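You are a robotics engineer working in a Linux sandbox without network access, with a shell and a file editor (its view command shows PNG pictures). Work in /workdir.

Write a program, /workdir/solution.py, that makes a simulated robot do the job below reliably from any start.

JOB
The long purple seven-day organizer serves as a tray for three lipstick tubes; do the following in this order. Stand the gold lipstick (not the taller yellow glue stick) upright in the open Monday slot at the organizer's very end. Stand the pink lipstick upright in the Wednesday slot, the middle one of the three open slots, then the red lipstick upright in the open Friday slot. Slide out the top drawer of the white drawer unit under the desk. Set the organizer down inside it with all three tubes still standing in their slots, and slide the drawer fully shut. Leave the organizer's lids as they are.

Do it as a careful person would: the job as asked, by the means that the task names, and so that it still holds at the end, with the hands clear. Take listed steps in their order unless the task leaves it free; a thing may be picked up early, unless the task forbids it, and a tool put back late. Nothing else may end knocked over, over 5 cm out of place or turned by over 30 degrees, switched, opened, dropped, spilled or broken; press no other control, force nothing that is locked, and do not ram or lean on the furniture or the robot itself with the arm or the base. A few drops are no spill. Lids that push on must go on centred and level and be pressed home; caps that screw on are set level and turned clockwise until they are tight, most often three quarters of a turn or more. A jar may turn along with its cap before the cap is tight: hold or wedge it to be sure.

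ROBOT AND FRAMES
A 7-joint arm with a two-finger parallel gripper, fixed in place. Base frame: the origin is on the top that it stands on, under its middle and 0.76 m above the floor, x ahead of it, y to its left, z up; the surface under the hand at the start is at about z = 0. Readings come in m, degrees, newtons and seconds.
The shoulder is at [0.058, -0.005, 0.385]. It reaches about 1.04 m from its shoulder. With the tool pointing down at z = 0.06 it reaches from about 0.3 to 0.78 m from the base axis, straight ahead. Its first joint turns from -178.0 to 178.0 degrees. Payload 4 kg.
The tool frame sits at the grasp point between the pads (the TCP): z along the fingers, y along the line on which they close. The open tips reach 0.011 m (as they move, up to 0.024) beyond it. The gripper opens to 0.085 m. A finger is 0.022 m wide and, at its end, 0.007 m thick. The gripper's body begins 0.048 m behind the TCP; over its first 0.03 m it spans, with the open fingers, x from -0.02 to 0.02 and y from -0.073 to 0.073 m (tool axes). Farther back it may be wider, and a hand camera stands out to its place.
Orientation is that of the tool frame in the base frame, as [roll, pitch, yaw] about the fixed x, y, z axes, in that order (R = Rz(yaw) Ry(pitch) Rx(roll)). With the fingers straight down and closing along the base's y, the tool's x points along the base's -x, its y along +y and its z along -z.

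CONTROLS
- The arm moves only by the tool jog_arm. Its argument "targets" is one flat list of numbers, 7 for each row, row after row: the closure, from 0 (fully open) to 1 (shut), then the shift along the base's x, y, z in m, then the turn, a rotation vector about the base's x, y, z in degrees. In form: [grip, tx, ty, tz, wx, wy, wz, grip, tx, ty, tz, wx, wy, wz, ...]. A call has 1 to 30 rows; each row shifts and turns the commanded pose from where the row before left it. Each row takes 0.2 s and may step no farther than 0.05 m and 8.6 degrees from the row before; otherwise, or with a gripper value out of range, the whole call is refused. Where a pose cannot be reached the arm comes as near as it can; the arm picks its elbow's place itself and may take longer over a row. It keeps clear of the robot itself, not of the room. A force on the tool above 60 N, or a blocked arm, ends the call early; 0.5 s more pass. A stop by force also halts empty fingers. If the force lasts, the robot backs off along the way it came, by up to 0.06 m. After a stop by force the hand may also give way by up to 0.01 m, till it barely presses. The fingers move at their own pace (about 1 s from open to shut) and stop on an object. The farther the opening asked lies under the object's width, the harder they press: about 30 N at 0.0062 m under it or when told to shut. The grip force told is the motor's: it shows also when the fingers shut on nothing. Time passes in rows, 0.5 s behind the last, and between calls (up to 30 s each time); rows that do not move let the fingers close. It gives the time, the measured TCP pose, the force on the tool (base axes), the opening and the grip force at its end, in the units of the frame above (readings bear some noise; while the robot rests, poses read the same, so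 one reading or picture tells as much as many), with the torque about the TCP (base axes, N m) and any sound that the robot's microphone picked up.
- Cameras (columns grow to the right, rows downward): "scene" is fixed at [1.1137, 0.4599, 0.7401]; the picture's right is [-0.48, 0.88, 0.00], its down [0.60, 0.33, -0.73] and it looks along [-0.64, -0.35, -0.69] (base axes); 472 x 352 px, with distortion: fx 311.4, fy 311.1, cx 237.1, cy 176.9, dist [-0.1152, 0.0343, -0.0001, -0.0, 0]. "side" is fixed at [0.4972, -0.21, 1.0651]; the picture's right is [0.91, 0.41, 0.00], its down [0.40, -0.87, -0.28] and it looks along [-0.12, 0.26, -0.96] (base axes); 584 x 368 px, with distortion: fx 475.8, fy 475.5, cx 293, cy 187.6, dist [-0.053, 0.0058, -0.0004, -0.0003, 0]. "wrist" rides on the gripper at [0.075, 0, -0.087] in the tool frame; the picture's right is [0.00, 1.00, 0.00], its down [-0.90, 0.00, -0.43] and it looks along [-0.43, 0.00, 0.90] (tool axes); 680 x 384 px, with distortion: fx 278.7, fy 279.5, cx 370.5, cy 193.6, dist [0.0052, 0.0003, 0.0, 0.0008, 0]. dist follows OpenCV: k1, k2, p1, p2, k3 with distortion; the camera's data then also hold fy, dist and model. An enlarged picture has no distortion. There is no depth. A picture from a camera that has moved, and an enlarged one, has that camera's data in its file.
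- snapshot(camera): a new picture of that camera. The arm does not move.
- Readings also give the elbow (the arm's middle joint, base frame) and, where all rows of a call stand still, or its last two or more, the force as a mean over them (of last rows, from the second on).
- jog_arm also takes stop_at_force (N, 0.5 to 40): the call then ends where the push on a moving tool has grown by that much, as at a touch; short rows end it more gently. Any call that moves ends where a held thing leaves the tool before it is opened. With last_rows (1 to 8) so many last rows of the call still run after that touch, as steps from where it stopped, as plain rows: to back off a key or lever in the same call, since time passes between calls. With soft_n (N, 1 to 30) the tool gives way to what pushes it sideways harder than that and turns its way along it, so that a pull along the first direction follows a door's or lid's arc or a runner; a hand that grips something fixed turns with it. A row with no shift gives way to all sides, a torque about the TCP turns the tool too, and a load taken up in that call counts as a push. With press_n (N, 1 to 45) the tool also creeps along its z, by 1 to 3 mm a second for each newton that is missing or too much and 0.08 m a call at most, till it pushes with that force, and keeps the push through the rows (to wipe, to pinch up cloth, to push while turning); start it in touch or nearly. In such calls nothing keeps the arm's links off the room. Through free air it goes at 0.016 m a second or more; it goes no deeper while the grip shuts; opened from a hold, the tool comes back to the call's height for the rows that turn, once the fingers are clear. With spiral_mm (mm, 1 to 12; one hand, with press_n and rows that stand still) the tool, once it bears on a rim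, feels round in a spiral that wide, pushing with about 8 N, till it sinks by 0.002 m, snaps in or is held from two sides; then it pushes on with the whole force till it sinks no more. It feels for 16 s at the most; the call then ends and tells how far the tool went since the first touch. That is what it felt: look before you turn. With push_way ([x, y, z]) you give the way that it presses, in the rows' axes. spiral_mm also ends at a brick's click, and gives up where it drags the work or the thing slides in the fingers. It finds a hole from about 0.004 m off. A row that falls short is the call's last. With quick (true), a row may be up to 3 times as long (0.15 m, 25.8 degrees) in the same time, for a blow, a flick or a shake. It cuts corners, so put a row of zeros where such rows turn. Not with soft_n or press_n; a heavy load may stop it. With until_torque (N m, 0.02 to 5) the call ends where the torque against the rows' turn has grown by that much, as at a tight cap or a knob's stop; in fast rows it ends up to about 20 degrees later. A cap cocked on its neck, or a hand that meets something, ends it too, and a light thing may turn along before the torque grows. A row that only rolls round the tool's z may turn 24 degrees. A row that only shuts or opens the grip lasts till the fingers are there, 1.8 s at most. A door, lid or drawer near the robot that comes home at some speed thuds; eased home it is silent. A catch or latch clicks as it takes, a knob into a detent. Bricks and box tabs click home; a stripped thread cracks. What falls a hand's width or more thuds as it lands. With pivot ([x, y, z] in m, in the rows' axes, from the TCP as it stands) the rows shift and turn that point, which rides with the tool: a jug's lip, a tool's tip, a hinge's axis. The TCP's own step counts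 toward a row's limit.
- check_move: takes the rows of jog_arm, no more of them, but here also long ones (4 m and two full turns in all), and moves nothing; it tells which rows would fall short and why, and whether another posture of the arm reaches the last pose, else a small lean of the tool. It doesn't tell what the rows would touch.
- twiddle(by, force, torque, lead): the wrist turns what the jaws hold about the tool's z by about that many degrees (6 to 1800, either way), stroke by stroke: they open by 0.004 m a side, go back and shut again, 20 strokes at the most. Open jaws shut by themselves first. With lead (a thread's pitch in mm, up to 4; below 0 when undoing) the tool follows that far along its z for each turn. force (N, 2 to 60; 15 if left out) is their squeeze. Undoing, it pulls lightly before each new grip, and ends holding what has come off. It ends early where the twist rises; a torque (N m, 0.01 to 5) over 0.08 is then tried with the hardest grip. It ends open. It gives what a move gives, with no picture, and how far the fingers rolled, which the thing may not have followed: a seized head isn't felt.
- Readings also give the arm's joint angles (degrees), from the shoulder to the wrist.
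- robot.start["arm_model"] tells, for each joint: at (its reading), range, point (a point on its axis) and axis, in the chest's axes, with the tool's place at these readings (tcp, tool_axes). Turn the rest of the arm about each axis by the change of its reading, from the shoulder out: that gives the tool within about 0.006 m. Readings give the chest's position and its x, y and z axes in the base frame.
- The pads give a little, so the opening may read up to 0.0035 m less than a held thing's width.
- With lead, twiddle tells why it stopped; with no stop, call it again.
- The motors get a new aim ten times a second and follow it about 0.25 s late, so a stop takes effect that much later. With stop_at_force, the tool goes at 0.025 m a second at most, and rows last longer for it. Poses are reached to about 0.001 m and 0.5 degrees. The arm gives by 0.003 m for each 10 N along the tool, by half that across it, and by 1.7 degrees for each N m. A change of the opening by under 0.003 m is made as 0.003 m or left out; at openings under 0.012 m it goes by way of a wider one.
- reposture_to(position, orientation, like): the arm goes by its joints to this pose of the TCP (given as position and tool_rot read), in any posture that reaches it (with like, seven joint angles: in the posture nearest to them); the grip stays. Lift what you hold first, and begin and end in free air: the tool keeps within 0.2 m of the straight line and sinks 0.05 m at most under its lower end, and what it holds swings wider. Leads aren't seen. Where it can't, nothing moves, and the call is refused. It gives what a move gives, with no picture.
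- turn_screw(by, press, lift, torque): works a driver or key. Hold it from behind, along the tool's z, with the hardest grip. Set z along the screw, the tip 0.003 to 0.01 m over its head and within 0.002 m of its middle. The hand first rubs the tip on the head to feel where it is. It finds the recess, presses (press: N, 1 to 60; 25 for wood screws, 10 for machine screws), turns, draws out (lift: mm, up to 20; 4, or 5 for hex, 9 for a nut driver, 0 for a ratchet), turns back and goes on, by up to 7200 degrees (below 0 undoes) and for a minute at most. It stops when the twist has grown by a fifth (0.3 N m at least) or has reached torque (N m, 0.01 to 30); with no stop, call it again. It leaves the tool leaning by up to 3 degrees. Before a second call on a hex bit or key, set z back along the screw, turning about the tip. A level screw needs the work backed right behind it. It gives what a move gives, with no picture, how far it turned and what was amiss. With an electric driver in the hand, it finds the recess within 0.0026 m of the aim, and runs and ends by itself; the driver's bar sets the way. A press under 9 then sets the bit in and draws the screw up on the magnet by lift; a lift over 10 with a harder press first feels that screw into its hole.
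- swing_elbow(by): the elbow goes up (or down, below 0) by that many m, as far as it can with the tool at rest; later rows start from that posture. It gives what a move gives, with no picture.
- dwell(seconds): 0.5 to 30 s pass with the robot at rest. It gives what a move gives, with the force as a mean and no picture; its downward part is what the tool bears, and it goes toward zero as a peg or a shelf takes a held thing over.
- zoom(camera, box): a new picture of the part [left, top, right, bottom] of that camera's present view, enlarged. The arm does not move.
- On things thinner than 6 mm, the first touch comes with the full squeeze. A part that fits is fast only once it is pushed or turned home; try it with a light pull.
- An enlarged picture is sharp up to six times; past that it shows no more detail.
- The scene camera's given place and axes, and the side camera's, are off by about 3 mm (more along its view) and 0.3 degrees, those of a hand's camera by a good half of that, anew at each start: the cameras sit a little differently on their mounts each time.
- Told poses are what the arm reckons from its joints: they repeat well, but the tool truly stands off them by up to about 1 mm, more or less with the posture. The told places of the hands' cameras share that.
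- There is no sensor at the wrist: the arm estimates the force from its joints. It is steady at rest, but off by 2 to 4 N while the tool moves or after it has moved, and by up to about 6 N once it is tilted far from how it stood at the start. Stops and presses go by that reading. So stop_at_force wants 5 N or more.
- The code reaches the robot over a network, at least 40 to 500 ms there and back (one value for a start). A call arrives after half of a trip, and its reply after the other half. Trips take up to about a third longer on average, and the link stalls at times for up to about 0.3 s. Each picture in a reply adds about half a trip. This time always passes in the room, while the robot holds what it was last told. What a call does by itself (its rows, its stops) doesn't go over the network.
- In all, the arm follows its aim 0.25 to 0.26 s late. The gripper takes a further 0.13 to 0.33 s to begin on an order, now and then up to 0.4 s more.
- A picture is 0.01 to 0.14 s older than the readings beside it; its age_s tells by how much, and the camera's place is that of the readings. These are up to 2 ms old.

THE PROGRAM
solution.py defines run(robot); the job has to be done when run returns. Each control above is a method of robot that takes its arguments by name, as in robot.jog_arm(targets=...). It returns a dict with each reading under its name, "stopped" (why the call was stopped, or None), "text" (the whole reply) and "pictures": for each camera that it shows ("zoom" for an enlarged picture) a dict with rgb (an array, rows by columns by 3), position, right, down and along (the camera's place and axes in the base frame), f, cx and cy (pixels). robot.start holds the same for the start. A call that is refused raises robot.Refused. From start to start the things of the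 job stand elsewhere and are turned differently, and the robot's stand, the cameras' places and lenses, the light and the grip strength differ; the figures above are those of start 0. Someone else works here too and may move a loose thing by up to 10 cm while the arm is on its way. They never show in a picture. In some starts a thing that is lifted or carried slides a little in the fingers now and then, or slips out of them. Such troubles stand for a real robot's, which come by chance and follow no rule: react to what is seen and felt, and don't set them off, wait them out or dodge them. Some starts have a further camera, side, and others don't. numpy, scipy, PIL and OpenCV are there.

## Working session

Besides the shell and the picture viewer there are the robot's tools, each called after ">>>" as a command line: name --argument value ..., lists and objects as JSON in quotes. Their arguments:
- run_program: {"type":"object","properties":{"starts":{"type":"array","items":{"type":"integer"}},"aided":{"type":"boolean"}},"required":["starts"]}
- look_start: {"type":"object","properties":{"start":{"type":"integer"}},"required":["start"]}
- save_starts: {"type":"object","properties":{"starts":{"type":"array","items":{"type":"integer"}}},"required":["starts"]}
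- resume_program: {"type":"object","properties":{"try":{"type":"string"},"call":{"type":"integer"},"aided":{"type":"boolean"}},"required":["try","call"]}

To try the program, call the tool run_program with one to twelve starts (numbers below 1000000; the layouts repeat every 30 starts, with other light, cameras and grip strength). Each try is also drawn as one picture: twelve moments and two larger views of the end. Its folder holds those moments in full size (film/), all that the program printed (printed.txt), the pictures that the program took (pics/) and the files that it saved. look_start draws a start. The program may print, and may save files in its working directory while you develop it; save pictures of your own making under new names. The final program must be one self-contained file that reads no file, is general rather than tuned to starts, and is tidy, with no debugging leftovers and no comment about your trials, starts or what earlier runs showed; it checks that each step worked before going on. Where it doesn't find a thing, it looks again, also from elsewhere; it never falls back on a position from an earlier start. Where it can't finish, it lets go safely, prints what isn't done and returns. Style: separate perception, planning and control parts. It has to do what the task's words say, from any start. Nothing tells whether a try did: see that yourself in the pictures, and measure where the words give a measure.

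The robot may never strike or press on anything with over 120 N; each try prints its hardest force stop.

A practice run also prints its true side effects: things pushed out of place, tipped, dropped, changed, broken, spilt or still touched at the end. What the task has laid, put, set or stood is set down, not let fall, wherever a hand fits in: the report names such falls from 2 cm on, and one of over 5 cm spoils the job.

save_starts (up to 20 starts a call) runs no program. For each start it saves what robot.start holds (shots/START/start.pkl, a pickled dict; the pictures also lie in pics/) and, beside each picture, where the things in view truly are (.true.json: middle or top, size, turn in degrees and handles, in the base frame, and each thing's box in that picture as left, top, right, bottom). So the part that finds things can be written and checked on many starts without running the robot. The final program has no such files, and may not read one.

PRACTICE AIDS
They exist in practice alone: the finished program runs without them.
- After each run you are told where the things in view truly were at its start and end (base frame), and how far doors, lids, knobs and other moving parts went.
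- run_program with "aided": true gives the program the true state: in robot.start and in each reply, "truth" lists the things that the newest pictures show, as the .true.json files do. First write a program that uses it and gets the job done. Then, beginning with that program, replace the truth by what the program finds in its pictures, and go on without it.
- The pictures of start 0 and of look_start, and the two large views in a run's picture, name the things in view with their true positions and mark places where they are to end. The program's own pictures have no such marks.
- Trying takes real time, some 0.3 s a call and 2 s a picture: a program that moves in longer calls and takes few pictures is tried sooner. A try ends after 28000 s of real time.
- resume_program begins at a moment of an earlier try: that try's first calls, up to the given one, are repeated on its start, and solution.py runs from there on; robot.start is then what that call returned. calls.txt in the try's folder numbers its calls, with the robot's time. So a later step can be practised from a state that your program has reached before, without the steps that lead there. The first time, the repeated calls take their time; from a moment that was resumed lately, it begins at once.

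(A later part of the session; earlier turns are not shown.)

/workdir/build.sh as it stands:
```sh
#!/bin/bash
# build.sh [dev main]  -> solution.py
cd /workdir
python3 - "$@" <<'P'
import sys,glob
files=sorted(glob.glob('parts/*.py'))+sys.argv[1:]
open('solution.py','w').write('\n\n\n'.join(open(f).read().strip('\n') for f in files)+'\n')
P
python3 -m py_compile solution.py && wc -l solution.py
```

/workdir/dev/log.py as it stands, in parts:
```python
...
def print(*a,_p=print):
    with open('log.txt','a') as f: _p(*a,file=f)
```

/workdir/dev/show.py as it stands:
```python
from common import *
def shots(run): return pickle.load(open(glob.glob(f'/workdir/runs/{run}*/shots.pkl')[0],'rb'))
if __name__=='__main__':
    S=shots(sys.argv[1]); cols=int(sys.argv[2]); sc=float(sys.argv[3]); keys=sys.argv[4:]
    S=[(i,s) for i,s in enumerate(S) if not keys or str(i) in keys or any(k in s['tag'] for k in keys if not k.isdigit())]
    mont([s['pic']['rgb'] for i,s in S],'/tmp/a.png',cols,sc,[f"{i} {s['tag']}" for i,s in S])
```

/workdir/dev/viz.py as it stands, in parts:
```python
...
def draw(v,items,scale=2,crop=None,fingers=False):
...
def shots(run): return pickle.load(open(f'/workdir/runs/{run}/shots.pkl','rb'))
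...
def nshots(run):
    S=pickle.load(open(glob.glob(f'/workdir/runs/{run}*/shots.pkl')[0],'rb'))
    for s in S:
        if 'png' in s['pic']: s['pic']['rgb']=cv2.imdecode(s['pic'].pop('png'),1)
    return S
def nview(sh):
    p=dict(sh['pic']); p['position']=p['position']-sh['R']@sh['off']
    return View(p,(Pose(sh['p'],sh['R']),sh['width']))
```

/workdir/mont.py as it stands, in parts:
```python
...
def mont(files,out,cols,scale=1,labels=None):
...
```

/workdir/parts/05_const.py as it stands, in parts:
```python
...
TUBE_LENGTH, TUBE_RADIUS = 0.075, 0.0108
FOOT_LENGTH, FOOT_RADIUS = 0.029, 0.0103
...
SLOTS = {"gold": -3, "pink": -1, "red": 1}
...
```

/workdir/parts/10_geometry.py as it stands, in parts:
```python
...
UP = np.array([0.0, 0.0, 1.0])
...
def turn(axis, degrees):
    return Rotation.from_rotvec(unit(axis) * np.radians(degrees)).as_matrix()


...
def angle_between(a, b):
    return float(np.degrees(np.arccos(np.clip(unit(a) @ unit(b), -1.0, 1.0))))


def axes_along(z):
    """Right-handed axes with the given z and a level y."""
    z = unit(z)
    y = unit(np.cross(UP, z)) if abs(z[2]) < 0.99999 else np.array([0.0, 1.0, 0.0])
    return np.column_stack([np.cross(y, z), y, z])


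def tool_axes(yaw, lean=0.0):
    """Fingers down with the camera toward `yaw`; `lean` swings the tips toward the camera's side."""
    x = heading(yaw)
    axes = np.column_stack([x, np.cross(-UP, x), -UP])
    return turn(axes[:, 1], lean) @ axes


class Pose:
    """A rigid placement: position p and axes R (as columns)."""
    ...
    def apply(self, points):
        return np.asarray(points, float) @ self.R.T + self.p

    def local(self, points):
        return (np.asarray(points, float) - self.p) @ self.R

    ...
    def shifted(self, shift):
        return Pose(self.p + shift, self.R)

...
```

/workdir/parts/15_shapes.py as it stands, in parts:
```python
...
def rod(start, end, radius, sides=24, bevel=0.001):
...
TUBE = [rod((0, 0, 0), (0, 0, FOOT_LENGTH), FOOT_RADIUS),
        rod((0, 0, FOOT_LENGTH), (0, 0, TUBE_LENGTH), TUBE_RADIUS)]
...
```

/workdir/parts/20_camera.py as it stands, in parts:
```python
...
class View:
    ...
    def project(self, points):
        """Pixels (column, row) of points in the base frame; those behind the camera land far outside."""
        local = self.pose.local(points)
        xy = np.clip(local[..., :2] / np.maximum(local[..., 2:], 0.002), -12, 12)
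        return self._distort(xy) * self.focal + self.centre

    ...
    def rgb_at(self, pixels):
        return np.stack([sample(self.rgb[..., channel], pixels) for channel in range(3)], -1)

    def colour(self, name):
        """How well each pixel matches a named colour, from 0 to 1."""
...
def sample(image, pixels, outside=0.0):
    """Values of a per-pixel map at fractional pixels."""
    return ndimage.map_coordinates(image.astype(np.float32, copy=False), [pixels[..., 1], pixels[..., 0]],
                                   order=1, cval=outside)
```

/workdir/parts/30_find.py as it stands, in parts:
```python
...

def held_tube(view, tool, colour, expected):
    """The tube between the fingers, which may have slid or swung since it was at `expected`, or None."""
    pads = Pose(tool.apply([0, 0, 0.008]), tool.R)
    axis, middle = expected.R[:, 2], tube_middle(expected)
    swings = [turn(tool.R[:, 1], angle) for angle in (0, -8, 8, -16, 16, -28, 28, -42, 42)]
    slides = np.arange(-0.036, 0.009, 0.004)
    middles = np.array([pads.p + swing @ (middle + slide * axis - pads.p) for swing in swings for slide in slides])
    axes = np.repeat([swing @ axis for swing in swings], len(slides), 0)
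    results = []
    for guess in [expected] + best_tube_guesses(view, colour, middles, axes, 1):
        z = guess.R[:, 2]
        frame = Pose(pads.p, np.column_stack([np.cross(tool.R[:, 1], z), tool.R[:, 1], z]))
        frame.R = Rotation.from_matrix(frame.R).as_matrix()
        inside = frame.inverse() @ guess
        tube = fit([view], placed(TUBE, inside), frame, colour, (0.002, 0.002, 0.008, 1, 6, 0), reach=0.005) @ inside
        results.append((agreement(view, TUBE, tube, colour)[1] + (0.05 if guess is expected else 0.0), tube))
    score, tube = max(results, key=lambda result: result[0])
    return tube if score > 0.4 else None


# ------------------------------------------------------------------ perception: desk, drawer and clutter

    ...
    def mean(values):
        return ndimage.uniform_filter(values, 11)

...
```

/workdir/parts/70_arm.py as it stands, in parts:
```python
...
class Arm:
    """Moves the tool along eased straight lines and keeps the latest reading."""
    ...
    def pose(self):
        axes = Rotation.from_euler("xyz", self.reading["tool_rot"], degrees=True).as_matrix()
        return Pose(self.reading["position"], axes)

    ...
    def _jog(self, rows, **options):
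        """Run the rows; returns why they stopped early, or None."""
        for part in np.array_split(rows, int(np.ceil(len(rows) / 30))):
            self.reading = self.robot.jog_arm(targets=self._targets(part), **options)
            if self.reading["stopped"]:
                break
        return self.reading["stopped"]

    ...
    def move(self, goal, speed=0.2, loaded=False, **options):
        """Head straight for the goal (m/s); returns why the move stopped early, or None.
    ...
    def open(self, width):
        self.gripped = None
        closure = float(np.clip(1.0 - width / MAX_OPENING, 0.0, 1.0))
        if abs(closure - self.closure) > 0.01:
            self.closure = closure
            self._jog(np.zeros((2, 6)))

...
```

View /tmp/a.png

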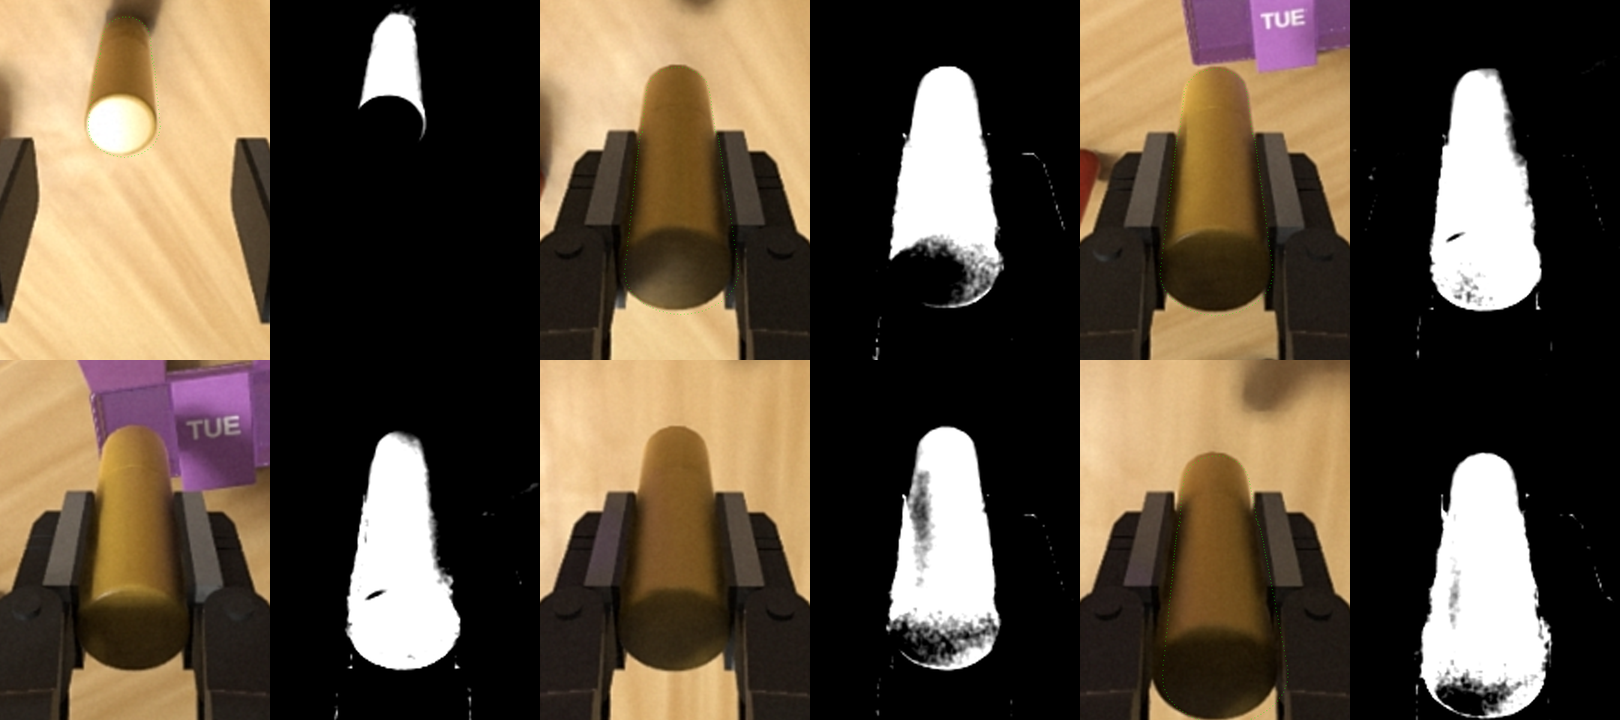

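```bash
cd /workdir/dev && cat t11.py; cat > t12.py <<'P'
from viz import *
import time
def cases():
    for run in sorted(os.path.basename(r) for r in glob.glob('/workdir/runs/0*') if os.path.exists(r+'/shots.pkl') and (r.split('/')[-1][:3] in sys.argv[1].split(','))):
        S=nshots(run)
        for i,sh in enumerate(S):
            if 'look_at_hold' not in sh['tag']: continue
            tool=Pose(sh['p'],sh['R']); L=[t for t in sh['truth'] if t['name']=='lipstick']
            if not L: continue
            t=min(L,key=lambda t:np.linalg.norm(np.array(t['centre'])-sh['p']))
            if np.linalg.norm(np.array(t['centre'])-sh['p'])>0.06 or sh['width']<0.02: continue
            v=nview(sh); px=v.project(np.array(t['centre'])[None])
            col=max(SLOTS,key=lambda c:sample(cv2.blur(v.colour(c),(9,9)),px)[0])
            axis=UP if t['tilt']<3 else -tool.R[:,2]
            yield run,i,v,tool,col,Pose(np.array(t['centre'])-0.033*axis,axes_along(axis)),t['tilt']
rng=np.random.default_rng(0); E=[]
for run,i,v,tool,col,T,tilt in cases():
    row=[]
    for slide,swing in ((0,0),(0.012,0),(-0.012,6),(0.02,-10)):
        pad=tool.apply([0,0,0.008]); ex=Pose(pad,turn(tool.R[:,1],swing))@T.shifted(slide*T.R[:,2]-pad+rng.normal(0,0.0007)*tool.R[:,0])
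        t0=time.time(); g=held_tube(v,tool,col,ex)
        e=None if g is None else np.r_[(g.p-T.p)@tool.R[:,0]*1e3,(g.p-T.p)[2]*1e3,angle_between(g.R[:,2],T.R[:,2])]
        row.append('None' if e is None else '%4.1f %5.1f %4.1f'%tuple(e)); E.append([99]*3 if e is None else e)
    if any(r=='None' or abs(float(r.split()[0]))>3 or abs(float(r.split()[1]))>4 for r in row): print(run,i,col,tilt,' | '.join(row),round(time.time()-t0,2))
E=np.abs(np.array(E)).reshape(-1,4,3); print(len(E),np.median(E,0).round(1).tolist(),np.percentile(E,95,axis=0).round(1).tolist())
P
time python3 t12.py 009,012
```

```text
from viz import *
for run in RUNS:
    s=int(run.split('start')[1]); S=shots(run)
    if s in (6,20): continue
    out=[]
    for k,n in enumerate(SLOTS):
        for i in (5,6,7,8):
            sh=S[i+8*k]; v=calview(run,sh); tool=Pose(sh['p'],sh['R'])
            exp=Pose(tool.apply([0,0,0.055]),axes_along(-tool.R[:,2]))
            T=held_tube(v,tool,n,exp)
            ts=[t for t in sh['truth'] if t['name']=='lipstick']; t=min(ts,key=lambda t:np.linalg.norm(t['centre']-tool.p))
            if T is None: out.append('none'); continue
            a=T.R[:,2]@tool.R
            out.append(f"{(tool.local(T.p)*1e3-[0,0,55]).round(1)} sw{np.degrees(np.arcsin(a[0])):.0f}|{((tool.local(t['centre'])*1e3)-[0,0,22]).round().astype(int)}t{t['tilt']} {agreement(v,TUBE,T,n)[1]:.2f}")
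    print(run)
    for k in range(3): print('   ',' ; '.join(out[4*k:4*k+4]))
009_start0 7 gold 0 -1.3  -4.0  2.6 |  0.8  -0.3  1.9 | -1.5  -4.1  3.5 | -2.2  -4.4  7.0 0.08
009_start0 8 gold 1 -3.4  -3.5  6.0 | -5.2  -5.5 10.3 | -6.9  -8.1 14.5 | -3.6  -3.3  7.1 0.08
009_start0 14 pink 0  0.7  -0.2  1.1 |  3.2   4.7  5.4 | -0.9  -4.3  3.5 | -1.2  -4.1  4.9 0.08
009_start0 18 red 0 -0.6  -0.1  1.0 | -3.3  -4.8  5.1 | -3.3  -4.8  5.1 | -3.3  -4.8  5.0 0.08
009_start0 20 red 4 13.8  -5.5 18.4 | 13.8  -5.3 17.7 | 13.8  -4.9 16.7 | 13.8  -5.3 17.9 0.07
012_start1 7 gold 0 -0.6  -0.9  0.5 |  6.2  11.7  9.9 | -5.5 -10.4  8.7 | -5.5 -10.4  8.3 0.08
012_start1 8 gold 0 -0.8   0.2  0.5 |  4.8   9.7 10.8 | -5.7  -9.2  9.6 | -5.7  -9.2  9.6 0.09
012_start1 12 pink 0 -0.3  -1.2  0.6 | -0.3  -1.2  0.7 | -4.2  -9.6  3.2 | -0.7  -2.3  1.5 0.06
012_start1 13 pink 0  0.7   0.8  0.2 |  5.0   9.7  7.0 |  0.3  -0.3  0.9 |  2.4  13.8  2.3 0.07
012_start1 18 red 1 -0.9  -3.4  2.9 | -1.0  -3.6  3.1 | -5.7 -13.1  5.0 | -0.9  -3.3  2.8 0.06
012_start21 6 gold 0 -0.3  -1.0  1.1 | -5.9 -12.5  5.0 | -5.8 -12.0  5.9 | -3.6  -7.8  2.6 0.07
012_start21 7 gold 0 -0.5  -1.0  0.7 | -0.1   0.2  0.6 | -0.3  -0.5  0.6 | -4.5   3.8  7.7 0.08
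012_start21 12 pink 0 -0.5  -1.1  1.2 | -0.3  -0.6  0.9 | -2.9  -5.8  2.6 | -1.0   7.6  1.7 0.07
012_start21 18 red 0 -0.9  -1.6  1.6 | -6.9 -13.8  4.8 | -7.0 -14.2  4.5 | -7.9 -15.9  5.6 0.07
012_start21 19 red 0 -1.2  -1.8  1.4 |  3.9   8.0  5.8 | -6.6 -20.1  3.8 | -1.3  -2.0  1.6 0.07
012_start3 6 gold 0 -4.4 -11.4  3.7 | -5.0 -12.7  5.2 | -5.0 -12.6  5.2 | -4.9 -12.4  5.4 0.09
012_start3 7 gold 0  0.6  -0.4  0.6 |  6.3  10.7  8.2 |  0.7  -0.2  0.6 |  0.5  -0.7  0.7 0.09
012_start3 10 gold 7  0.8   0.3  0.4 |  1.0   0.6  0.6 |  0.8   0.0  0.4 | -1.9  -6.3  1.7 0.09
012_start3 11 gold 7  0.8  -0.5  0.9 |  0.8  -0.3  0.7 |  0.6  -1.1  1.3 | -8.3   9.9 12.6 0.08
012_start3 13 gold 7  0.3  -0.6  0.4 |  0.5  -0.2  0.5 | -2.7  -7.6  2.3 |  0.4  -0.2  0.6 0.08
012_start3 19 gold 1 -0.1  -2.9  2.6 | -1.6  -5.6  0.5 | -0.0  -2.9  2.6 | -0.2  -3.0  2.6 0.07
012_start3 20 gold 1  0.3  -0.4  1.2 |  0.2  -0.8  1.4 | -3.0  -7.6  2.0 | -1.9  -4.8  2.5 0.07
012_start3 21 gold 1  0.5  -0.8  2.0 |  1.0   0.7  0.6 | -8.8 -19.1  6.9 |  0.9   0.7  1.7 0.08
012_start3 26 pink 1  1.3   0.9  0.6 |  6.2  10.0  9.4 |  1.7  -5.8  2.5 |  2.9  -2.5  5.3 0.06
012_start3 27 pink 0  1.1   1.4  1.1 |  2.6   4.1  2.1 |  0.7   0.4  0.4 |  1.1   1.3  1.0 0.07
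012_start3 31 red 0 -0.1  -1.5  1.4 | -0.3  -2.1  1.9 | -6.1 -13.8  4.7 | -6.6 -14.8  4.7 0.06
012_start3 32 red 0  0.3  -1.2  1.0 |  5.2   7.5  9.4 |  0.2  -1.7  1.3 |  0.2  -1.6  1.3 0.06
012_start3 33 red 0  0.5  -1.1  0.7 |  0.4  -1.2  0.8 |  0.4  -1.3  0.9 | -7.4 -17.1  7.2 0.07
012_start6 6 gold 0 -0.5  -0.3  1.2 | -2.1  -2.4  4.6 | -0.5  -0.3  1.2 | -3.1  -4.5  5.9 0.07
012_start6 7 gold 0 -0.6   0.3  0.4 | -0.6   0.3  0.3 | -6.7 -11.0  8.3 | -6.7 -11.0  8.3 0.07
012_start6 8 gold 0 -0.8   0.3  0.4 | -6.3 -10.1  8.8 |  2.0 -11.6  0.6 | -10.3 -17.9 14.2 0.07
012_start6 13 pink 0  1.5  -0.9  3.3 | -0.2   1.5  0.9 | -1.9  -8.1  1.6 |  0.3  10.3  0.2 0.08
012_start6 14 pink 0  0.6   0.3  1.2 |  6.6  12.5  7.4 |  6.1  11.9  5.2 |  0.6   0.4  1.3 0.08
012_start6 18 red 0 -1.2  -1.1  1.3 | -1.1  -0.7  1.0 | -6.3 -12.2  4.4 | -3.5   2.8  4.7 0.06
012_start6 19 red 0 -0.2  -0.5  1.3 | -0.2  -0.5  1.4 | -4.1 -17.9  2.5 | -0.5  -0.6  1.1 0.06
012_start6 20 red 0 -0.2  -0.6  0.7 |  0.0   0.3  0.2 | -6.2 -14.5  4.8 | -3.1   5.2  7.4 0.06
53 [[0.6, 0.9, 1.0], [0.8, 1.5, 1.4], [1.5, 3.8, 2.3], [1.2, 3.2, 2.5]] [[3.0, 3.7, 5.1], [6.4, 12.5, 10.1], [7.0, 15.9, 9.0], [8.1, 15.3, 10.8]]
real	0m18.938s
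user	0m18.681s
sys	0m0.253s
```

```bash
cd /workdir && python3 - <<'P'
s=open('parts/30_find.py').read()
i=s.index('def held_tube'); j=s.index('# ------------------------------------------------------------------ perception: desk')
s=s[:i]+'''def rim_scores(view, colour, tube, side, slides):
    """How well the rims at a tube's ends and the colour between them show, for each slide along its axis."""
    axis = tube.R[:, 2]
    front = np.cross(side, axis)
    front *= np.sign(front @ (view.pose.p - tube.p))
    arc = np.array([turn(axis, angle) @ front for angle in range(-45, 46, 15)])
    feet = tube.p + slides[:, None, None] * axis

    def pixels(height, radius):
        return view.project(feet + height * axis + radius * arc)

    def edge(height, radius):
        inner, outer = (np.log(view.rgb_at(pixels(height, radius + step)) + 20) for step in (-0.0008, 0.0008))
        return np.tanh(np.linalg.norm(inner - outer, axis=-1) / 0.4).mean(1)

    def match(height, radius):
        return sample(view.colour(colour), pixels(height, radius)).mean(1)

    body = np.mean([match(height, FOOT_RADIUS) for height in (0.004, 0.02, 0.045, 0.068)], 0)
    rims = edge(0, FOOT_RADIUS) + 0.5 * edge(TUBE_LENGTH, TUBE_RADIUS) + edge(TUBE_LENGTH, -TUBE_RADIUS)
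    return (rims + body - match(0, FOOT_RADIUS + 0.003)) / 3.5


def held_tube(view, tool, colour, expected):
    """The tube between the fingers, which may have slid or swung since it was at `expected`, or None."""
    pads, side = tool.apply([0, 0, 0.008]), tool.R[:, 1]
    slides, swings = np.arange(-0.04, 0.0201, 0.001), np.arange(-45, 45.1, 1.5)
    tubes = [Pose(pads, turn(side, swing)) @ expected.shifted(-pads) for swing in swings]
    scores = np.array([rim_scores(view, colour, tube, side, slides) for tube in tubes])
    scores -= 0.06 * np.tanh(np.hypot(slides / 0.005, swings[:, None] / 6))
    swing, slide = np.unravel_index(np.argmax(scores), scores.shape)
    return tubes[swing].shifted(slides[slide] * tubes[swing].R[:, 2]) if scores.max() > 0.4 else None


'''+s[j:]
open('parts/30_find.py','w').write(s)
P
cd dev; time python3 t12.py 009,012
```

```text
009_start0 6 gold 0 -4.4  -3.3  7.5 | -4.6  -3.2  7.5 | -1.2   0.8  1.5 | -4.0  -3.3  7.0 0.09
009_start0 7 gold 0 -1.1  -0.7  1.5 | -3.8  -4.3  7.5 | -3.1  -4.7  7.5 | -2.9  -4.6  7.0 0.09
009_start0 8 gold 1 -1.6   0.3  1.5 | -2.0   0.6  1.5 | -4.4  -3.9  7.5 | -2.4   1.1  2.5 0.1
009_start0 12 pink 0 -3.9  -4.5  6.0 | -4.2  -4.2  7.5 | -4.5  -4.7  7.5 | -4.1  -4.0  7.0 0.09
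009_start0 13 pink 0 -0.4   0.2  0.0 | -2.9  -4.3  6.0 | -3.8  -4.3  7.5 | -3.3  -3.7  7.0 0.1
009_start0 14 pink 0 -2.8  -4.4  6.0 | -4.4  -4.5  9.0 | -4.1  -4.9  7.5 | -3.3  -4.4  7.0 0.1
009_start0 18 red 0 -2.8  -0.2  4.5 | -1.1  -0.0  1.5 | -4.1  -5.1  7.5 | -5.1  -4.9  8.5 0.09
009_start0 19 red 0 -0.3   0.2  0.0 | -1.0  -0.0  1.5 | -1.4  -0.6  1.5 | -3.7  -4.2  7.0 0.08
009_start0 20 red 4 12.6  -4.2 15.0 | 13.1  -4.2 15.0 | 12.9  -4.2 15.0 | 13.4  -4.2 15.5 0.09
012_start1 13 pink 0 -0.0  -0.0  0.0 |  1.8   0.0  1.5 |  1.8  -2.0  3.0 |  3.4  -0.9  3.5 0.09
012_start3 16 gold 7 -0.4  -1.1  1.5 | -0.5  -1.1  1.5 | -1.7  -4.2  0.0 | -0.0  -1.0  1.0 0.09
012_start3 25 pink 0 -0.6  -2.0  0.0 | -12.0 -23.8  9.0 | -0.0  -1.0  0.0 | -0.6  -2.0  0.5 0.09
012_start6 6 gold 0 -2.1  -0.7  1.5 | -6.1  -8.4  9.0 | -1.1  -0.6  0.0 | -1.0   0.1  1.0 0.09
53 [[0.6, 1.0, 1.5], [0.8, 1.0, 1.5], [1.0, 1.0, 1.5], [0.9, 1.0, 1.0]] [[3.3, 3.6, 6.0], [5.2, 4.4, 9.0], [4.2, 4.7, 7.5], [4.0, 4.3, 7.0]]
real	0m22.619s
user	0m22.373s
sys	0m0.229s
```

```bash
cd /workdir/dev && cat > t13.py <<'P'
exec(open('t12.py').read().split('rng=')[0])
want=[('009',6,0),('009',12,0),('009',14,0),('012_start3',25,0.012),('012_start6',6,0.012)]; ims=[]
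for run,i,v,tool,col,T,tilt in cases():
    for r,k,sl in want:
        if run.startswith(r) and k==i:
            g=held_tube(v,tool,col,T.shifted(sl*UP)); disc=[rod((0,0,0.0745),(0,0,0.075),TUBE_RADIUS,24,0.0)]
            ims.append(draw(v,[(TUBE,T,(0,255,0)),(disc,T,(0,255,0)),(TUBE,g,(0,0,255)),(disc,g,(0,0,255))],4,(tool.apply([0,0,0.01]),400,800)))
mont(ims,'/tmp/a.png',5,0.8,['']*5)
P
python3 t13.py 009,012
```

```text
(no output)
```

View /tmp/a.png

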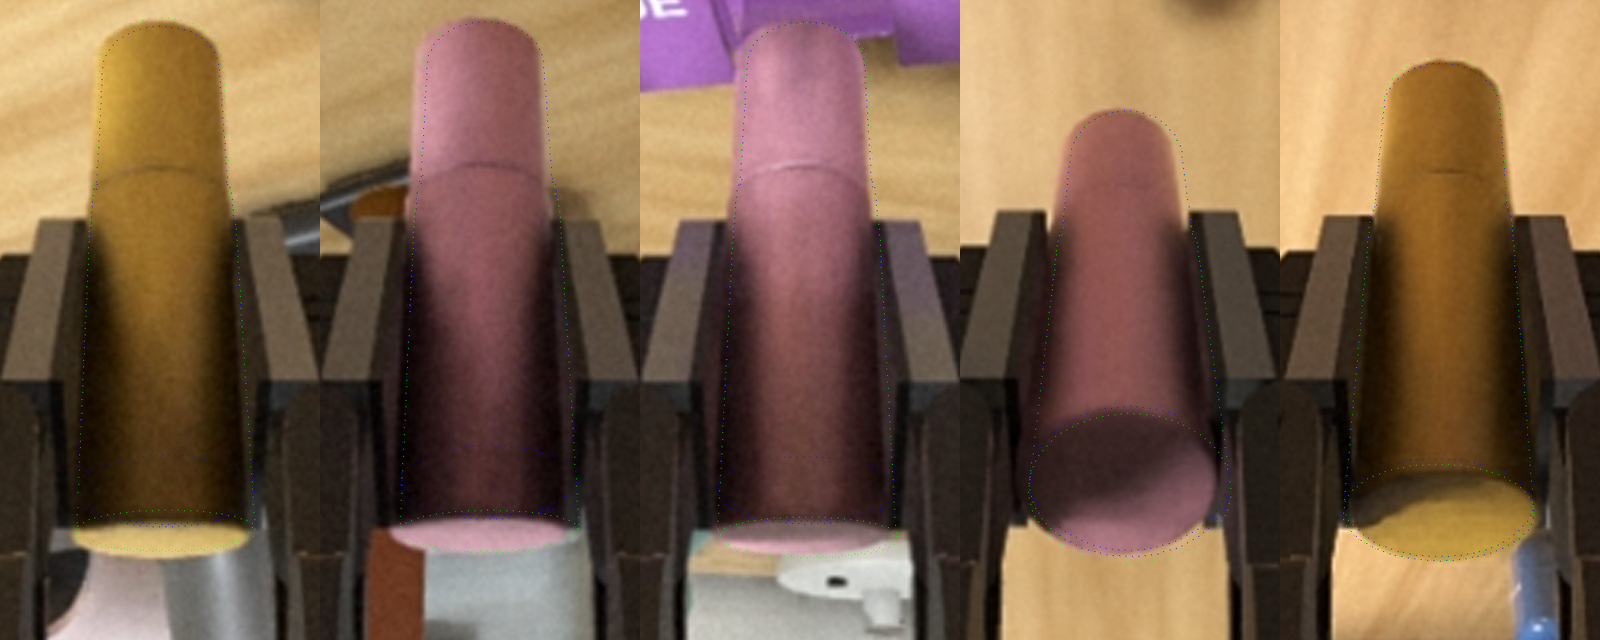

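```bash
cd /workdir && python3 - <<'P'
s=open('parts/30_find.py').read()
i=s.index('def rim_scores'); j=s.index('def held_tube')
s=s[:i]+'''def rim_scores(view, colour, tube, side, slides):
    """How well a held tube's rims, and the colour between them, show for each slide along its axis."""
    axis = tube.R[:, 2]
    front = np.cross(side, axis)
    front *= np.sign(front @ (view.pose.p - tube.p))
    arc = np.array([turn(axis, angle) @ front for angle in range(-45, 46, 15)])

    def ring(height, radius):
        return view.project(tube.p + (slides[:, None, None] + height) * axis + radius * arc)

    def edge(pixels):
        above, below = (np.log(view.rgb_at(pixels + [0, rows]) + 20) for rows in (-1.8, 1.8))
        return np.tanh(np.linalg.norm(above - below, axis=-1) / 0.4).mean(1)

    def match(pixels):
        return sample(view.colour(colour), pixels).mean(1)

    foot, near, far = ring(0, FOOT_RADIUS), ring(TUBE_LENGTH, TUBE_RADIUS), ring(TUBE_LENGTH, -TUBE_RADIUS)
    body = np.mean([match(ring(height, FOOT_RADIUS)) for height in (0.004, 0.02, 0.045, 0.068)], 0)
    beyond = match(foot - [0, 4]) + match(np.maximum(near, far) + [0, 4])
    return (edge(foot) + 0.7 * edge(near) + edge(far) + body - 0.7 * beyond) / 3.7


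'''+s[j:]
s=s.replace("beyond = match(foot - [0, 4]) + match(np.maximum(near, far) + [0, 4])","beyond = match(foot - [0, 4]) + match(far + [0, 4])")
open('parts/30_find.py','w').write(s)
P
cd dev; time python3 t12.py 009,012; python3 t11.py 2>&1 | cut -c1-200
```

```text
009_start0 13 pink 0 -0.4   0.2  0.0 | -0.2   0.1  0.0 |  0.3  -0.1  0.0 |  3.4  -0.4  3.5 0.07
009_start0 14 pink 0 -0.1   0.0  0.0 | 10.9  -1.7 12.0 |  0.0  -0.8  0.0 | -0.5  -0.1  1.0 0.07
009_start0 20 red 4 12.6  -4.2 15.0 | 15.7  -1.3 19.5 | 12.9  -4.2 15.0 | 13.4  -4.2 15.5 0.09
012_start1 12 pink 0 -0.0  -0.0  1.5 | 13.9  25.9 28.5 | -1.1  -1.0  1.5 | -0.4  -2.0  0.5 0.08
012_start1 13 pink 0  2.7  -0.9  3.0 |  3.1  -0.9  3.0 |  1.8  -2.0  3.0 |  3.4  -0.9  3.5 0.07
012_start1 14 pink 0 -1.0   1.0  1.5 | 13.9  27.1 30.0 | -0.8  -0.0  0.0 | 13.9  27.1 32.0 0.07
012_start1 19 red 1  0.2   0.0  0.0 | -0.2  -0.0  0.0 |  1.1   1.0  0.0 | 15.6  27.3 32.0 0.08
012_start1 20 red 1 -0.8   1.0  1.5 | -1.6  -1.0  0.0 | -1.3  -0.0  1.5 | 14.3  27.5 30.5 0.07
012_start21 13 pink 0 -0.5   0.0  0.0 | 17.0  24.5 31.5 | -0.2   0.0  0.0 | 16.5  24.1 30.5 0.07
012_start3 16 gold 7 -0.4  -1.1  1.5 | -0.5  -1.1  1.5 | -1.7  -4.2  0.0 | -0.0  -1.0  1.0 0.08
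012_start3 21 gold 1 -0.6  -1.0  0.0 |  5.6  11.4  7.5 | -0.3  -1.0  0.0 |  0.4  -1.0  0.5 0.08
012_start3 26 pink 1  2.9  -2.0  3.0 | 16.6  21.9 31.5 | -0.8  -2.0  0.0 | -1.2  -3.0  0.5 0.08
012_start6 13 pink 0 -0.5   1.0  1.5 | 15.7  25.6 31.5 | -1.5   0.0  1.5 | 16.3  25.9 30.5 0.07
012_start6 20 red 0 -0.3  -1.0  0.0 | 15.1  25.5 28.5 |  0.1  -1.0  0.0 | 15.9  26.0 29.0 0.08
53 [[0.6, 0.9, 0.0], [0.8, 1.0, 1.5], [0.6, 0.8, 0.0], [0.6, 1.0, 1.0]] [[2.1, 2.0, 2.1], [15.7, 25.5, 30.6], [1.7, 2.1, 3.0], [15.7, 26.4, 30.5]]
007_start1
    [-1.3 -0.   1. ] sw2|[1 0 1]t0 0.96 ; [2.6 0.  1.9] sw-3|[0 0 0]t0 0.87 ; [0. 0. 1.] sw0|[0 0 0]t1 0.87 ; [0. 0. 1.] sw-0|[0 0 0]t0 0.80
    [-0.  0.  1.] sw0|[0 0 1]t0 0.98 ; [3.8 0.  1.8] sw-4|[1 0 0]t0 0.88 ; [-0. -0.  1.] sw0|[0 0 0]t0 0.92 ; [0. 0. 1.] sw0|[0 0 0]t0 0.93
    [-0. -0.  2.] sw0|[2 0 0]t0 0.99 ; [0. 0. 1.] sw0|[1 0 0]t0 0.97 ; [0. 0. 1.] sw-0|[0 1 0]t0 0.99 ; [-0.  0.  1.] sw0|[1 0 0]t0 0.96
007_start21
    [ 0. -0.  1.] sw-0|[0 0 0]t0 0.95 ; [-0. -0. -0.] sw-0|[0 0 0]t0 0.89 ; [-0. -0.  1.] sw-0|[0 0 1]t0 0.88 ; [ 0. -0. -0.] sw-0|[-1  1  0]t0 0.90
    [-0. -0. -0.] sw-0|[-1  0  0]t0 0.99 ; [-0.  0. -0.] sw-0|[0 1 0]t1 0.94 ; [ 0.  0. -0.] sw0|[-1  0  0]t0 0.96 ; [-0. -0.  1.] sw-0|[0 0 0]t0 0.95
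    [0. 0. 1.] sw-0|[0 0 0]t0 0.96 ; [ 0. -0.  1.] sw-0|[0 0 0]t0 0.97 ; [ 0. -0. -0.] sw0|[0 0 0]t0 0.95 ; [-0.  0.  1.] sw0|[0 0 0]t0 0.96
007_start4
    [ 0. -0.  2.] sw-0|[0 0 1]t0 0.93 ; [-1.3  0.   2. ] sw2|[ 0 -1  1]t1 0.88 ; [-0.  0.  2.] sw-0|[0 0 0]t0 0.88 ; [-1.3 -0.   2. ] sw2|[0 0 1]t0 0.90
    [-0. -0.  0.] sw-0|[0 0 0]t1 0.99 ; [ 15.5   0.  -20.2] sw-30|[0 0 0]t1 0.59 ; [ 0. -0. -0.] sw0|[-1  0 -1]t0 0.94 ; [-1.2 -0.  -0. ] sw2|[0 0 0]t0 0.90
    [0. 0. 2.] sw-0|[0 0 1]t0 0.97 ; [ 0. -0.  2.] sw-0|[ 1 -1  0]t0 1.00 ; [ 0. -0.  1.] sw0|[0 0 0]t0 0.97 ; [ 0. -0.  1.] sw-0|[0 1 0]t0 0.92
008_start0
    [-0. -0.  1.] sw-0|[1 0 0]t0 0.95 ; [ 0. -0.  1.] sw0|[1 1 0]t1 0.94 ; [ 0. -0.  1.] sw-0|[2 1 0]t0 0.88 ; [-0.  0.  1.] sw0|[1 0 0]t0 0.90
    [-1.3  0.   1. ] sw2|[0 1 0]t0 0.91 ; [ 0. -0.  1.] sw0|[0 0 0]t1 0.81 ; [-1.2 -0.  -0. ] sw2|[0 1 1]t0 0.91 ; [ 0. -0.  1.] sw-0|[0 0 0]t0 0.91
    [ 0. -0. -0.] sw0|[0 1 1]t0 0.96 ; [-0.  0.  2.] sw-0|[0 0 1]t0 0.95 ; [0. 0. 1.] sw-0|[0 1 0]t0 0.97 ; [-1.2  0.  -0. ] sw2|[0 0 0]t0 0.94
008_start15
    [ 12.9   0.  -23.3] sw-29|[ 0  0 -1]t0 0.56 ; [ 0.  0. -0.] sw-0|[ 0  0 -1]t0 0.83 ; [-0. -0. -0.] sw-0|[ 0  0 -1]t0 0.87 ; [ 0.  0. -1.] sw0|[ 0  0 -1]t0 0.92
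    [-0.  0.  1.] sw-0|[0 0 0]t0 0.93 ; [ 0.  0. -0.] sw0|[ 0  0 -1]t0 0.94 ; [-0. -0. -0.] sw-0|[1 0 0]t0 0.95 ; [ 0. -0.  1.] sw-0|[0 0 0]t0 0.98
    [0. 0. 1.] sw0|[0 0 1]t0 0.95 ; [-0. -0. -0.] sw0|[0 0 0]t0 0.99 ; [0. 0. 1.] sw0|[0 0 1]t0 0.98 ; [ 0. -0.  1.] sw-0|[0 0 0]t1 0.98
008_start17
    [-1.3 -0.   1. ] sw2|[-1  0  1]t0 0.95 ; [ 15.   0. -21.] sw-30|[0 0 0]t0 0.63 ; [-1.3 -0.   1. ] sw2|[-1 -1  1]t0 0.85 ; [-1.3 -0.   1. ] sw2|[0 0 1]t1 0.91
    [ 0. -0.  1.] sw-0|[0 0 0]t0 0.96 ; [ 15.7  -0.  -21.4] sw-32|[0 0 0]t1 0.52 ; [-0.  0. -0.] sw-0|[ 0 -1 -1]t0 0.90 ; [-0.  0. -0.] sw-0|[1 0 0]t0 0.89
    [-0.  0.  2.] sw0|[1 0 0]t1 0.98 ; [ 0. -0.  1.] sw-0|[0 1 0]t1 0.98 ; [-0.  0.  3.] sw0|[ 1 -1  1]t1 0.93 ; [-0. -0.  3.] sw-0|[1 0 1]t0 0.89
008_start2
    [ 0. -0.  1.] sw0|[1 0 1]t0 0.97 ; [ 16.3   0.  -21.8] sw-33|[0 0 0]t0 0.64 ; [-1.2  0.  -0. ] sw2|[0 0 1]t0 0.93 ; [-1.2 -0.  -0. ] sw2|[1 0 0]t0 0.93
    [ 0. -0.  3.] sw-0|[0 0 2]t0 0.96 ; [ 3.9 -0.   2.8] sw-4|[0 0 2]t0 0.89 ; [ 0. -0.  2.] sw-0|[0 0 2]t0 0.91 ; [-0. -0.  2.] sw-0|[0 0 2]t0 0.89
    [ 0. -0.  2.] sw0|[ 1 -1  1]t0 0.97 ; [-0.  0.  1.] sw0|[0 0 0]t0 0.96 ; [-0.  0.  1.] sw0|[1 0 0]t0 0.98 ; [-1.3 -0.   1. ] sw2|[0 0 0]t0 0.89
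008_start22
    [-0. -0.  1.] sw0|[0 0 0]t0 0.93 ; [ 15.7   0.  -21.4] sw-32|[1 0 0]t1 0.48 ; [ 0. -0.  1.] sw0|[1 0 0]t0 0.59 ; [-1.3 -0.   1. ] sw2|[1 1 0]t0 0.50
    [-0.  0.  2.] sw-0|[ 1  0 -1]t0 0.90 ; [ 15.7  -0.  -21.4] sw-32|[1 1 0]t1 0.55 ; [-0.  0.  2.] sw-0|[2 1 0]t0 0.76 ; [ 0. -0.  2.] sw0|[2 0 0]t0 0.88
    [-0.  0.  1.] sw-0|[0 0 1]t1 0.97 ; [-1.3 -0.   1. ] sw2|[0 0 1]t0 0.92 ; [-1.3  0.   2. ] sw2|[0 0 1]t0 0.86 ; [ 0. -0.  2.] sw0|[1 0 1]t0 0.88
008_start24
    [ 14.   -0.  -22.8] sw-30|[-1 -1  0]t0 0.58 ; [-0. -0.  1.] sw0|[0 0 0]t1 0.93 ; [-0. -0. -0.] sw-0|[0 1 0]t0 0.91 ; [-0. -0.  1.] sw-0|[-1  0  1]t0 0.96
    [0. 0. 1.] sw0|[0 0 0]t0 0.99 ; [ 0.  0. -0.] sw0|[0 0 0]t1 0.88 ; [-0. -0. -0.] sw-0|[-1  0  0]t0 0.94 ; [ 0.  0. -0.] sw0|[-1  0  0]t0 0.93
    [-0. -0. -0.] sw0|[0 0 0]t0 0.98 ; [-0.  0.  1.] sw0|[0 0 1]t0 0.99 ; [0. 0. 1.] sw0|[0 0 0]t0 0.97 ; [-0. -0.  1.] sw0|[0 1 0]t0 0.94
008_start3
    [-0. -0. 22.] sw-0|[ 1  0 21]t1 0.96 ; [ 0.  0. 23.] sw-0|[ 1  0 22]t1 0.78 ; [-0.  0. 23.] sw0|[ 1  0 22]t1 0.76 ; [-0.  0. 23.] sw0|[ 1 -1 21]t1 0.72
    [  4.8  -0.  -10.3] sw-8|[ 0 -1  1]t0 0.72 ; [ 16.    0.  -19.3] sw-30|[-1 -1  0]t1 0.54 ; [-0. -0. -0.] sw0|[-1  0  0]t0 0.88 ; [-1.3 -0.   1. ] sw2|[-1 -1  0]t0 0.87
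    [-1.3  0.   1. ] sw2|[ 0 -1  1]t0 0.93 ; [-1.3 -0.   1. ] sw2|[ 0 -1  1]t0 0.92 ; [-1.3  0.   1. ] sw2|[-1 -1  0]t0 0.94 ; [-1.3  0.   1. ] sw2|[-1 -1  0]t0 0.94
008_start8
    [-0. -0.  2.] sw-0|[0 0 0]t0 0.91 ; [0. 0. 2.] sw0|[3 1 0]t1 0.77 ; [-0. -0.  2.] sw0|[ 2  1 -1]t0 0.65 ; [0. 0. 2.] sw-0|[2 1 0]t0 0.62
    [ 10.7  -0.  -16.8] sw-20|[0 0 0]t0 0.59 ; [ 2.6 -0.   2.9] sw-3|[1 1 1]t0 0.79 ; [-0.  0.  3.] sw-0|[2 1 0]t0 0.75 ; [-1.3  0.   2. ] sw2|[2 1 1]t0 0.82
    [0. 0. 2.] sw-0|[0 1 0]t1 0.95 ; [0. 0. 2.] sw0|[2 1 0]t0 0.93 ; [0. 0. 2.] sw-0|[1 2 0]t1 0.88 ; [0. 0. 2.] sw-0|[1 1 0]t0 0.90
real	0m19.369s
user	0m19.246s
sys	0m0.159s
```

```bash
cd /workdir && python3 - <<'P'
s=open('parts/30_find.py').read()
i=s.index('def rim_scores'); j=s.index('# ------------------------------------------------------------------ perception: desk')
s=s[:i]+'''def slide_scores(view, colour, tube, side, slides):
    """How well a held tube's rims, sides and colour show, for each slide along its axis."""
    axis = tube.R[:, 2]
    front = np.cross(side, axis)
    front *= np.sign(front @ (view.pose.p - tube.p))
    arc = np.array([turn(axis, angle) @ front for angle in range(-45, 46, 15)])
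    flanks = np.array([way * FOOT_RADIUS * side + height * axis for way in (-1, 1) for height in (0.004, 0.01, 0.016)])

    def seen(offsets):
        return view.project(tube.p + slides[:, None, None] * axis + offsets)

    def edge(pixels, across=(0, 1.8)):
        before, behind = (np.log(view.rgb_at(pixels + way * np.array(across)) + 20) for way in (-1, 1))
        return np.tanh(np.linalg.norm(before - behind, axis=-1) / 0.4).mean(1)

    def match(pixels):
        return sample(view.colour(colour), pixels).mean(1)

    foot, near, far = (seen(FOOT_RADIUS * arc), *(seen(TUBE_LENGTH * axis + way * TUBE_RADIUS * arc) for way in (1, -1)))
    edges = edge(foot) + 0.7 * edge(near) + edge(far) + edge(seen(flanks), (2.2, 0))
    body = np.mean([match(seen(height * axis + FOOT_RADIUS * arc)) for height in (0.004, 0.02, 0.045, 0.068)], 0)
    return (edges + body - 0.7 * (match(foot - [0, 4]) + match(far + [0, 4]))) / 4.7


def held_tube(view, tool, colour, expected):
    """The tube between the fingers, which may have slid or swung since it was at `expected`, or None."""
    pads, side = tool.apply([0, 0, 0.008]), tool.R[:, 1]
    slides, swings = np.arange(-0.04, 0.0201, 0.001), np.arange(-45, 45.1, 1.5)
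    tubes = [Pose(pads, turn(side, swing)) @ expected.shifted(-pads) for swing in swings]
    scores = np.array([slide_scores(view, colour, tube, side, slides) for tube in tubes])
    scores -= 0.03 * np.tanh(abs(slides) / 0.005) + 0.12 * np.tanh(abs(swings[:, None]) / 15)
    swing, slide = np.unravel_index(np.argmax(scores), scores.shape)
    return tubes[swing].shifted(slides[slide] * tubes[swing].R[:, 2]) if scores.max() > 0.35 else None


'''+s[j:]
s=s.replace('''    foot, near, far = (seen(FOOT_RADIUS * arc), *(seen(TUBE_LENGTH * axis + way * TUBE_RADIUS * arc) for way in (1, -1)))
''','''    foot = seen(FOOT_RADIUS * arc)
    near, far = (seen(TUBE_LENGTH * axis + way * TUBE_RADIUS * arc) for way in (1, -1))
''')
open('parts/30_find.py','w').write(s)
P
cd dev; time python3 t12.py 009,012; python3 t11.py 2>&1 | tr ';' '\n' | grep -E 'none|sw-?([3-9]|[1-9][0-9])\||2[0-9]\.\]' 
```

```text
009_start0 7 gold 0 -1.1  -0.7  1.5 |  0.3  -0.1  0.0 |  3.2  -0.5  3.0 | -0.1  -0.3  1.0 0.1
009_start0 8 gold 1 -1.6   0.3  1.5 | -2.0   0.6  1.5 | -1.6   0.3  1.5 | -3.9  -3.3  7.0 0.09
009_start0 14 pink 0 -0.1   0.0  0.0 |  1.0  -0.5  0.0 |  3.5  -0.8  4.5 | -0.5  -0.1  1.0 0.09
009_start0 20 red 4 12.6  -4.2 15.0 | 13.1  -4.2 15.0 | 12.9  -4.2 15.0 | 13.4  -4.2 15.5 0.09
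012_start1 8 gold 0 -1.1  -0.0  1.5 | -1.5   0.1  1.5 |  2.4   7.0  4.5 | -1.0   0.6  2.5 0.08
012_start1 13 pink 0  2.7  -0.9  3.0 |  3.1  -0.9  3.0 |  1.8  -2.0  3.0 |  3.4  -0.9  3.5 0.09
012_start21 13 pink 0 -0.5   0.0  0.0 |  3.8   0.2  3.0 |  3.9  -1.8  4.5 | 16.5  24.1 30.5 0.08
012_start3 16 gold 7 -0.4  -1.1  1.5 | -0.5  -1.1  1.5 | -1.7  -4.2  0.0 | -0.0  -1.0  1.0 0.1
012_start3 26 pink 1  2.9  -2.0  3.0 | -0.1  -1.0  0.0 |  4.7  -2.9  6.0 | -1.2  -3.0  0.5 0.09
012_start6 20 red 0 -0.3  -1.0  0.0 |  1.0  -0.0  0.0 |  0.1  -1.0  0.0 | -5.6   3.2  8.5 0.11
53 [[0.5, 0.8, 0.0], [0.6, 0.9, 0.0], [0.7, 1.0, 0.0], [0.6, 1.0, 1.0]] [[2.1, 2.4, 2.1], [2.5, 2.0, 2.1], [3.6, 3.4, 4.5], [4.6, 3.2, 7.6]]
 [3.8 0.  1.8] sw-4|[1 0 0]t0 0.88 
 [ 2.5 -0.   0.9] sw-3|[0 0 0]t1 0.89 
    [-0. -0. 22.] sw-0|[ 1  0 21]t1 0.96 
 [ 0.  0. 23.] sw-0|[ 1  0 22]t1 0.78 
 [-0.  0. 23.] sw0|[ 1  0 22]t1 0.76 
 [-0.  0. 23.] sw0|[ 1 -1 21]t1 0.72
 [ 2.6 -0.   2.9] sw-3|[1 1 1]t0 0.79 
real	0m23.051s
user	0m22.821s
sys	0m0.207s
```

```bash
cd /workdir && sed -n 72,80p runs/012_start1/calls.txt; cat > dev/e1.py <<'P'
def run(robot):
    arm=Arm(robot); arm.closure=1-0.05/0.085; home=arm.pose; rng=np.random.default_rng(1)
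    def tube():
        return min((t for t in arm.reading['truth'] if t['name']=='lipstick'),key=lambda t:np.linalg.norm(np.array(t['centre'])-home.p))
    res={}
    for k in range(75):
        sq=(0.003,0.006,0.012)[k%3]; t=tube()
        if t['tilt']>5: print('fell'); break
        pose=Pose([*t['centre'][:2],home.p[2]],tool_axes(t['yaw']+rng.normal(0,0.4)))
        arm.move(pose,0.05)
        arm.open(0.0216-sq); w,f=arm.width,arm.reading['finger_force']
        arm._jog(np.array([[0,0,.004,0,0,0],[0,0,0,0,0,0],[0,0,-.002,0,0,0],[0,0,-.003,0,0,0]])); arm.aim=arm.pose
        arm.open(0.034); y=arm.pose.local(tube()['centre'])[1]; note=''
        if abs(y)>0.003:
            arm.move(arm.aim.shifted(-0.004*UP),0.012,stop_at_force=6); arm.move(arm.aim.shifted(0.008*UP),0.03)
            note=f" STUCK->{tube()['centre'][2]}"; arm.move(pose,0.03)
        res.setdefault(sq,[]).append(f'{w*1e3:.1f}/{f:.0f}{note}')
    for sq in res: print(sq,' '.join(res[sq]))
P
./build.sh dev/e1.py
```

```text
72 127.7 s jog_arm
73 129.2 s jog_arm
74 129.6 s snapshot
75 131.6 s jog_arm
76 135.1 s jog_arm
77 137.3 s jog_arm
78 139.4 s jog_arm
79 139.7 s snapshot
80 140.4 s check_move
1588 solution.py
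```

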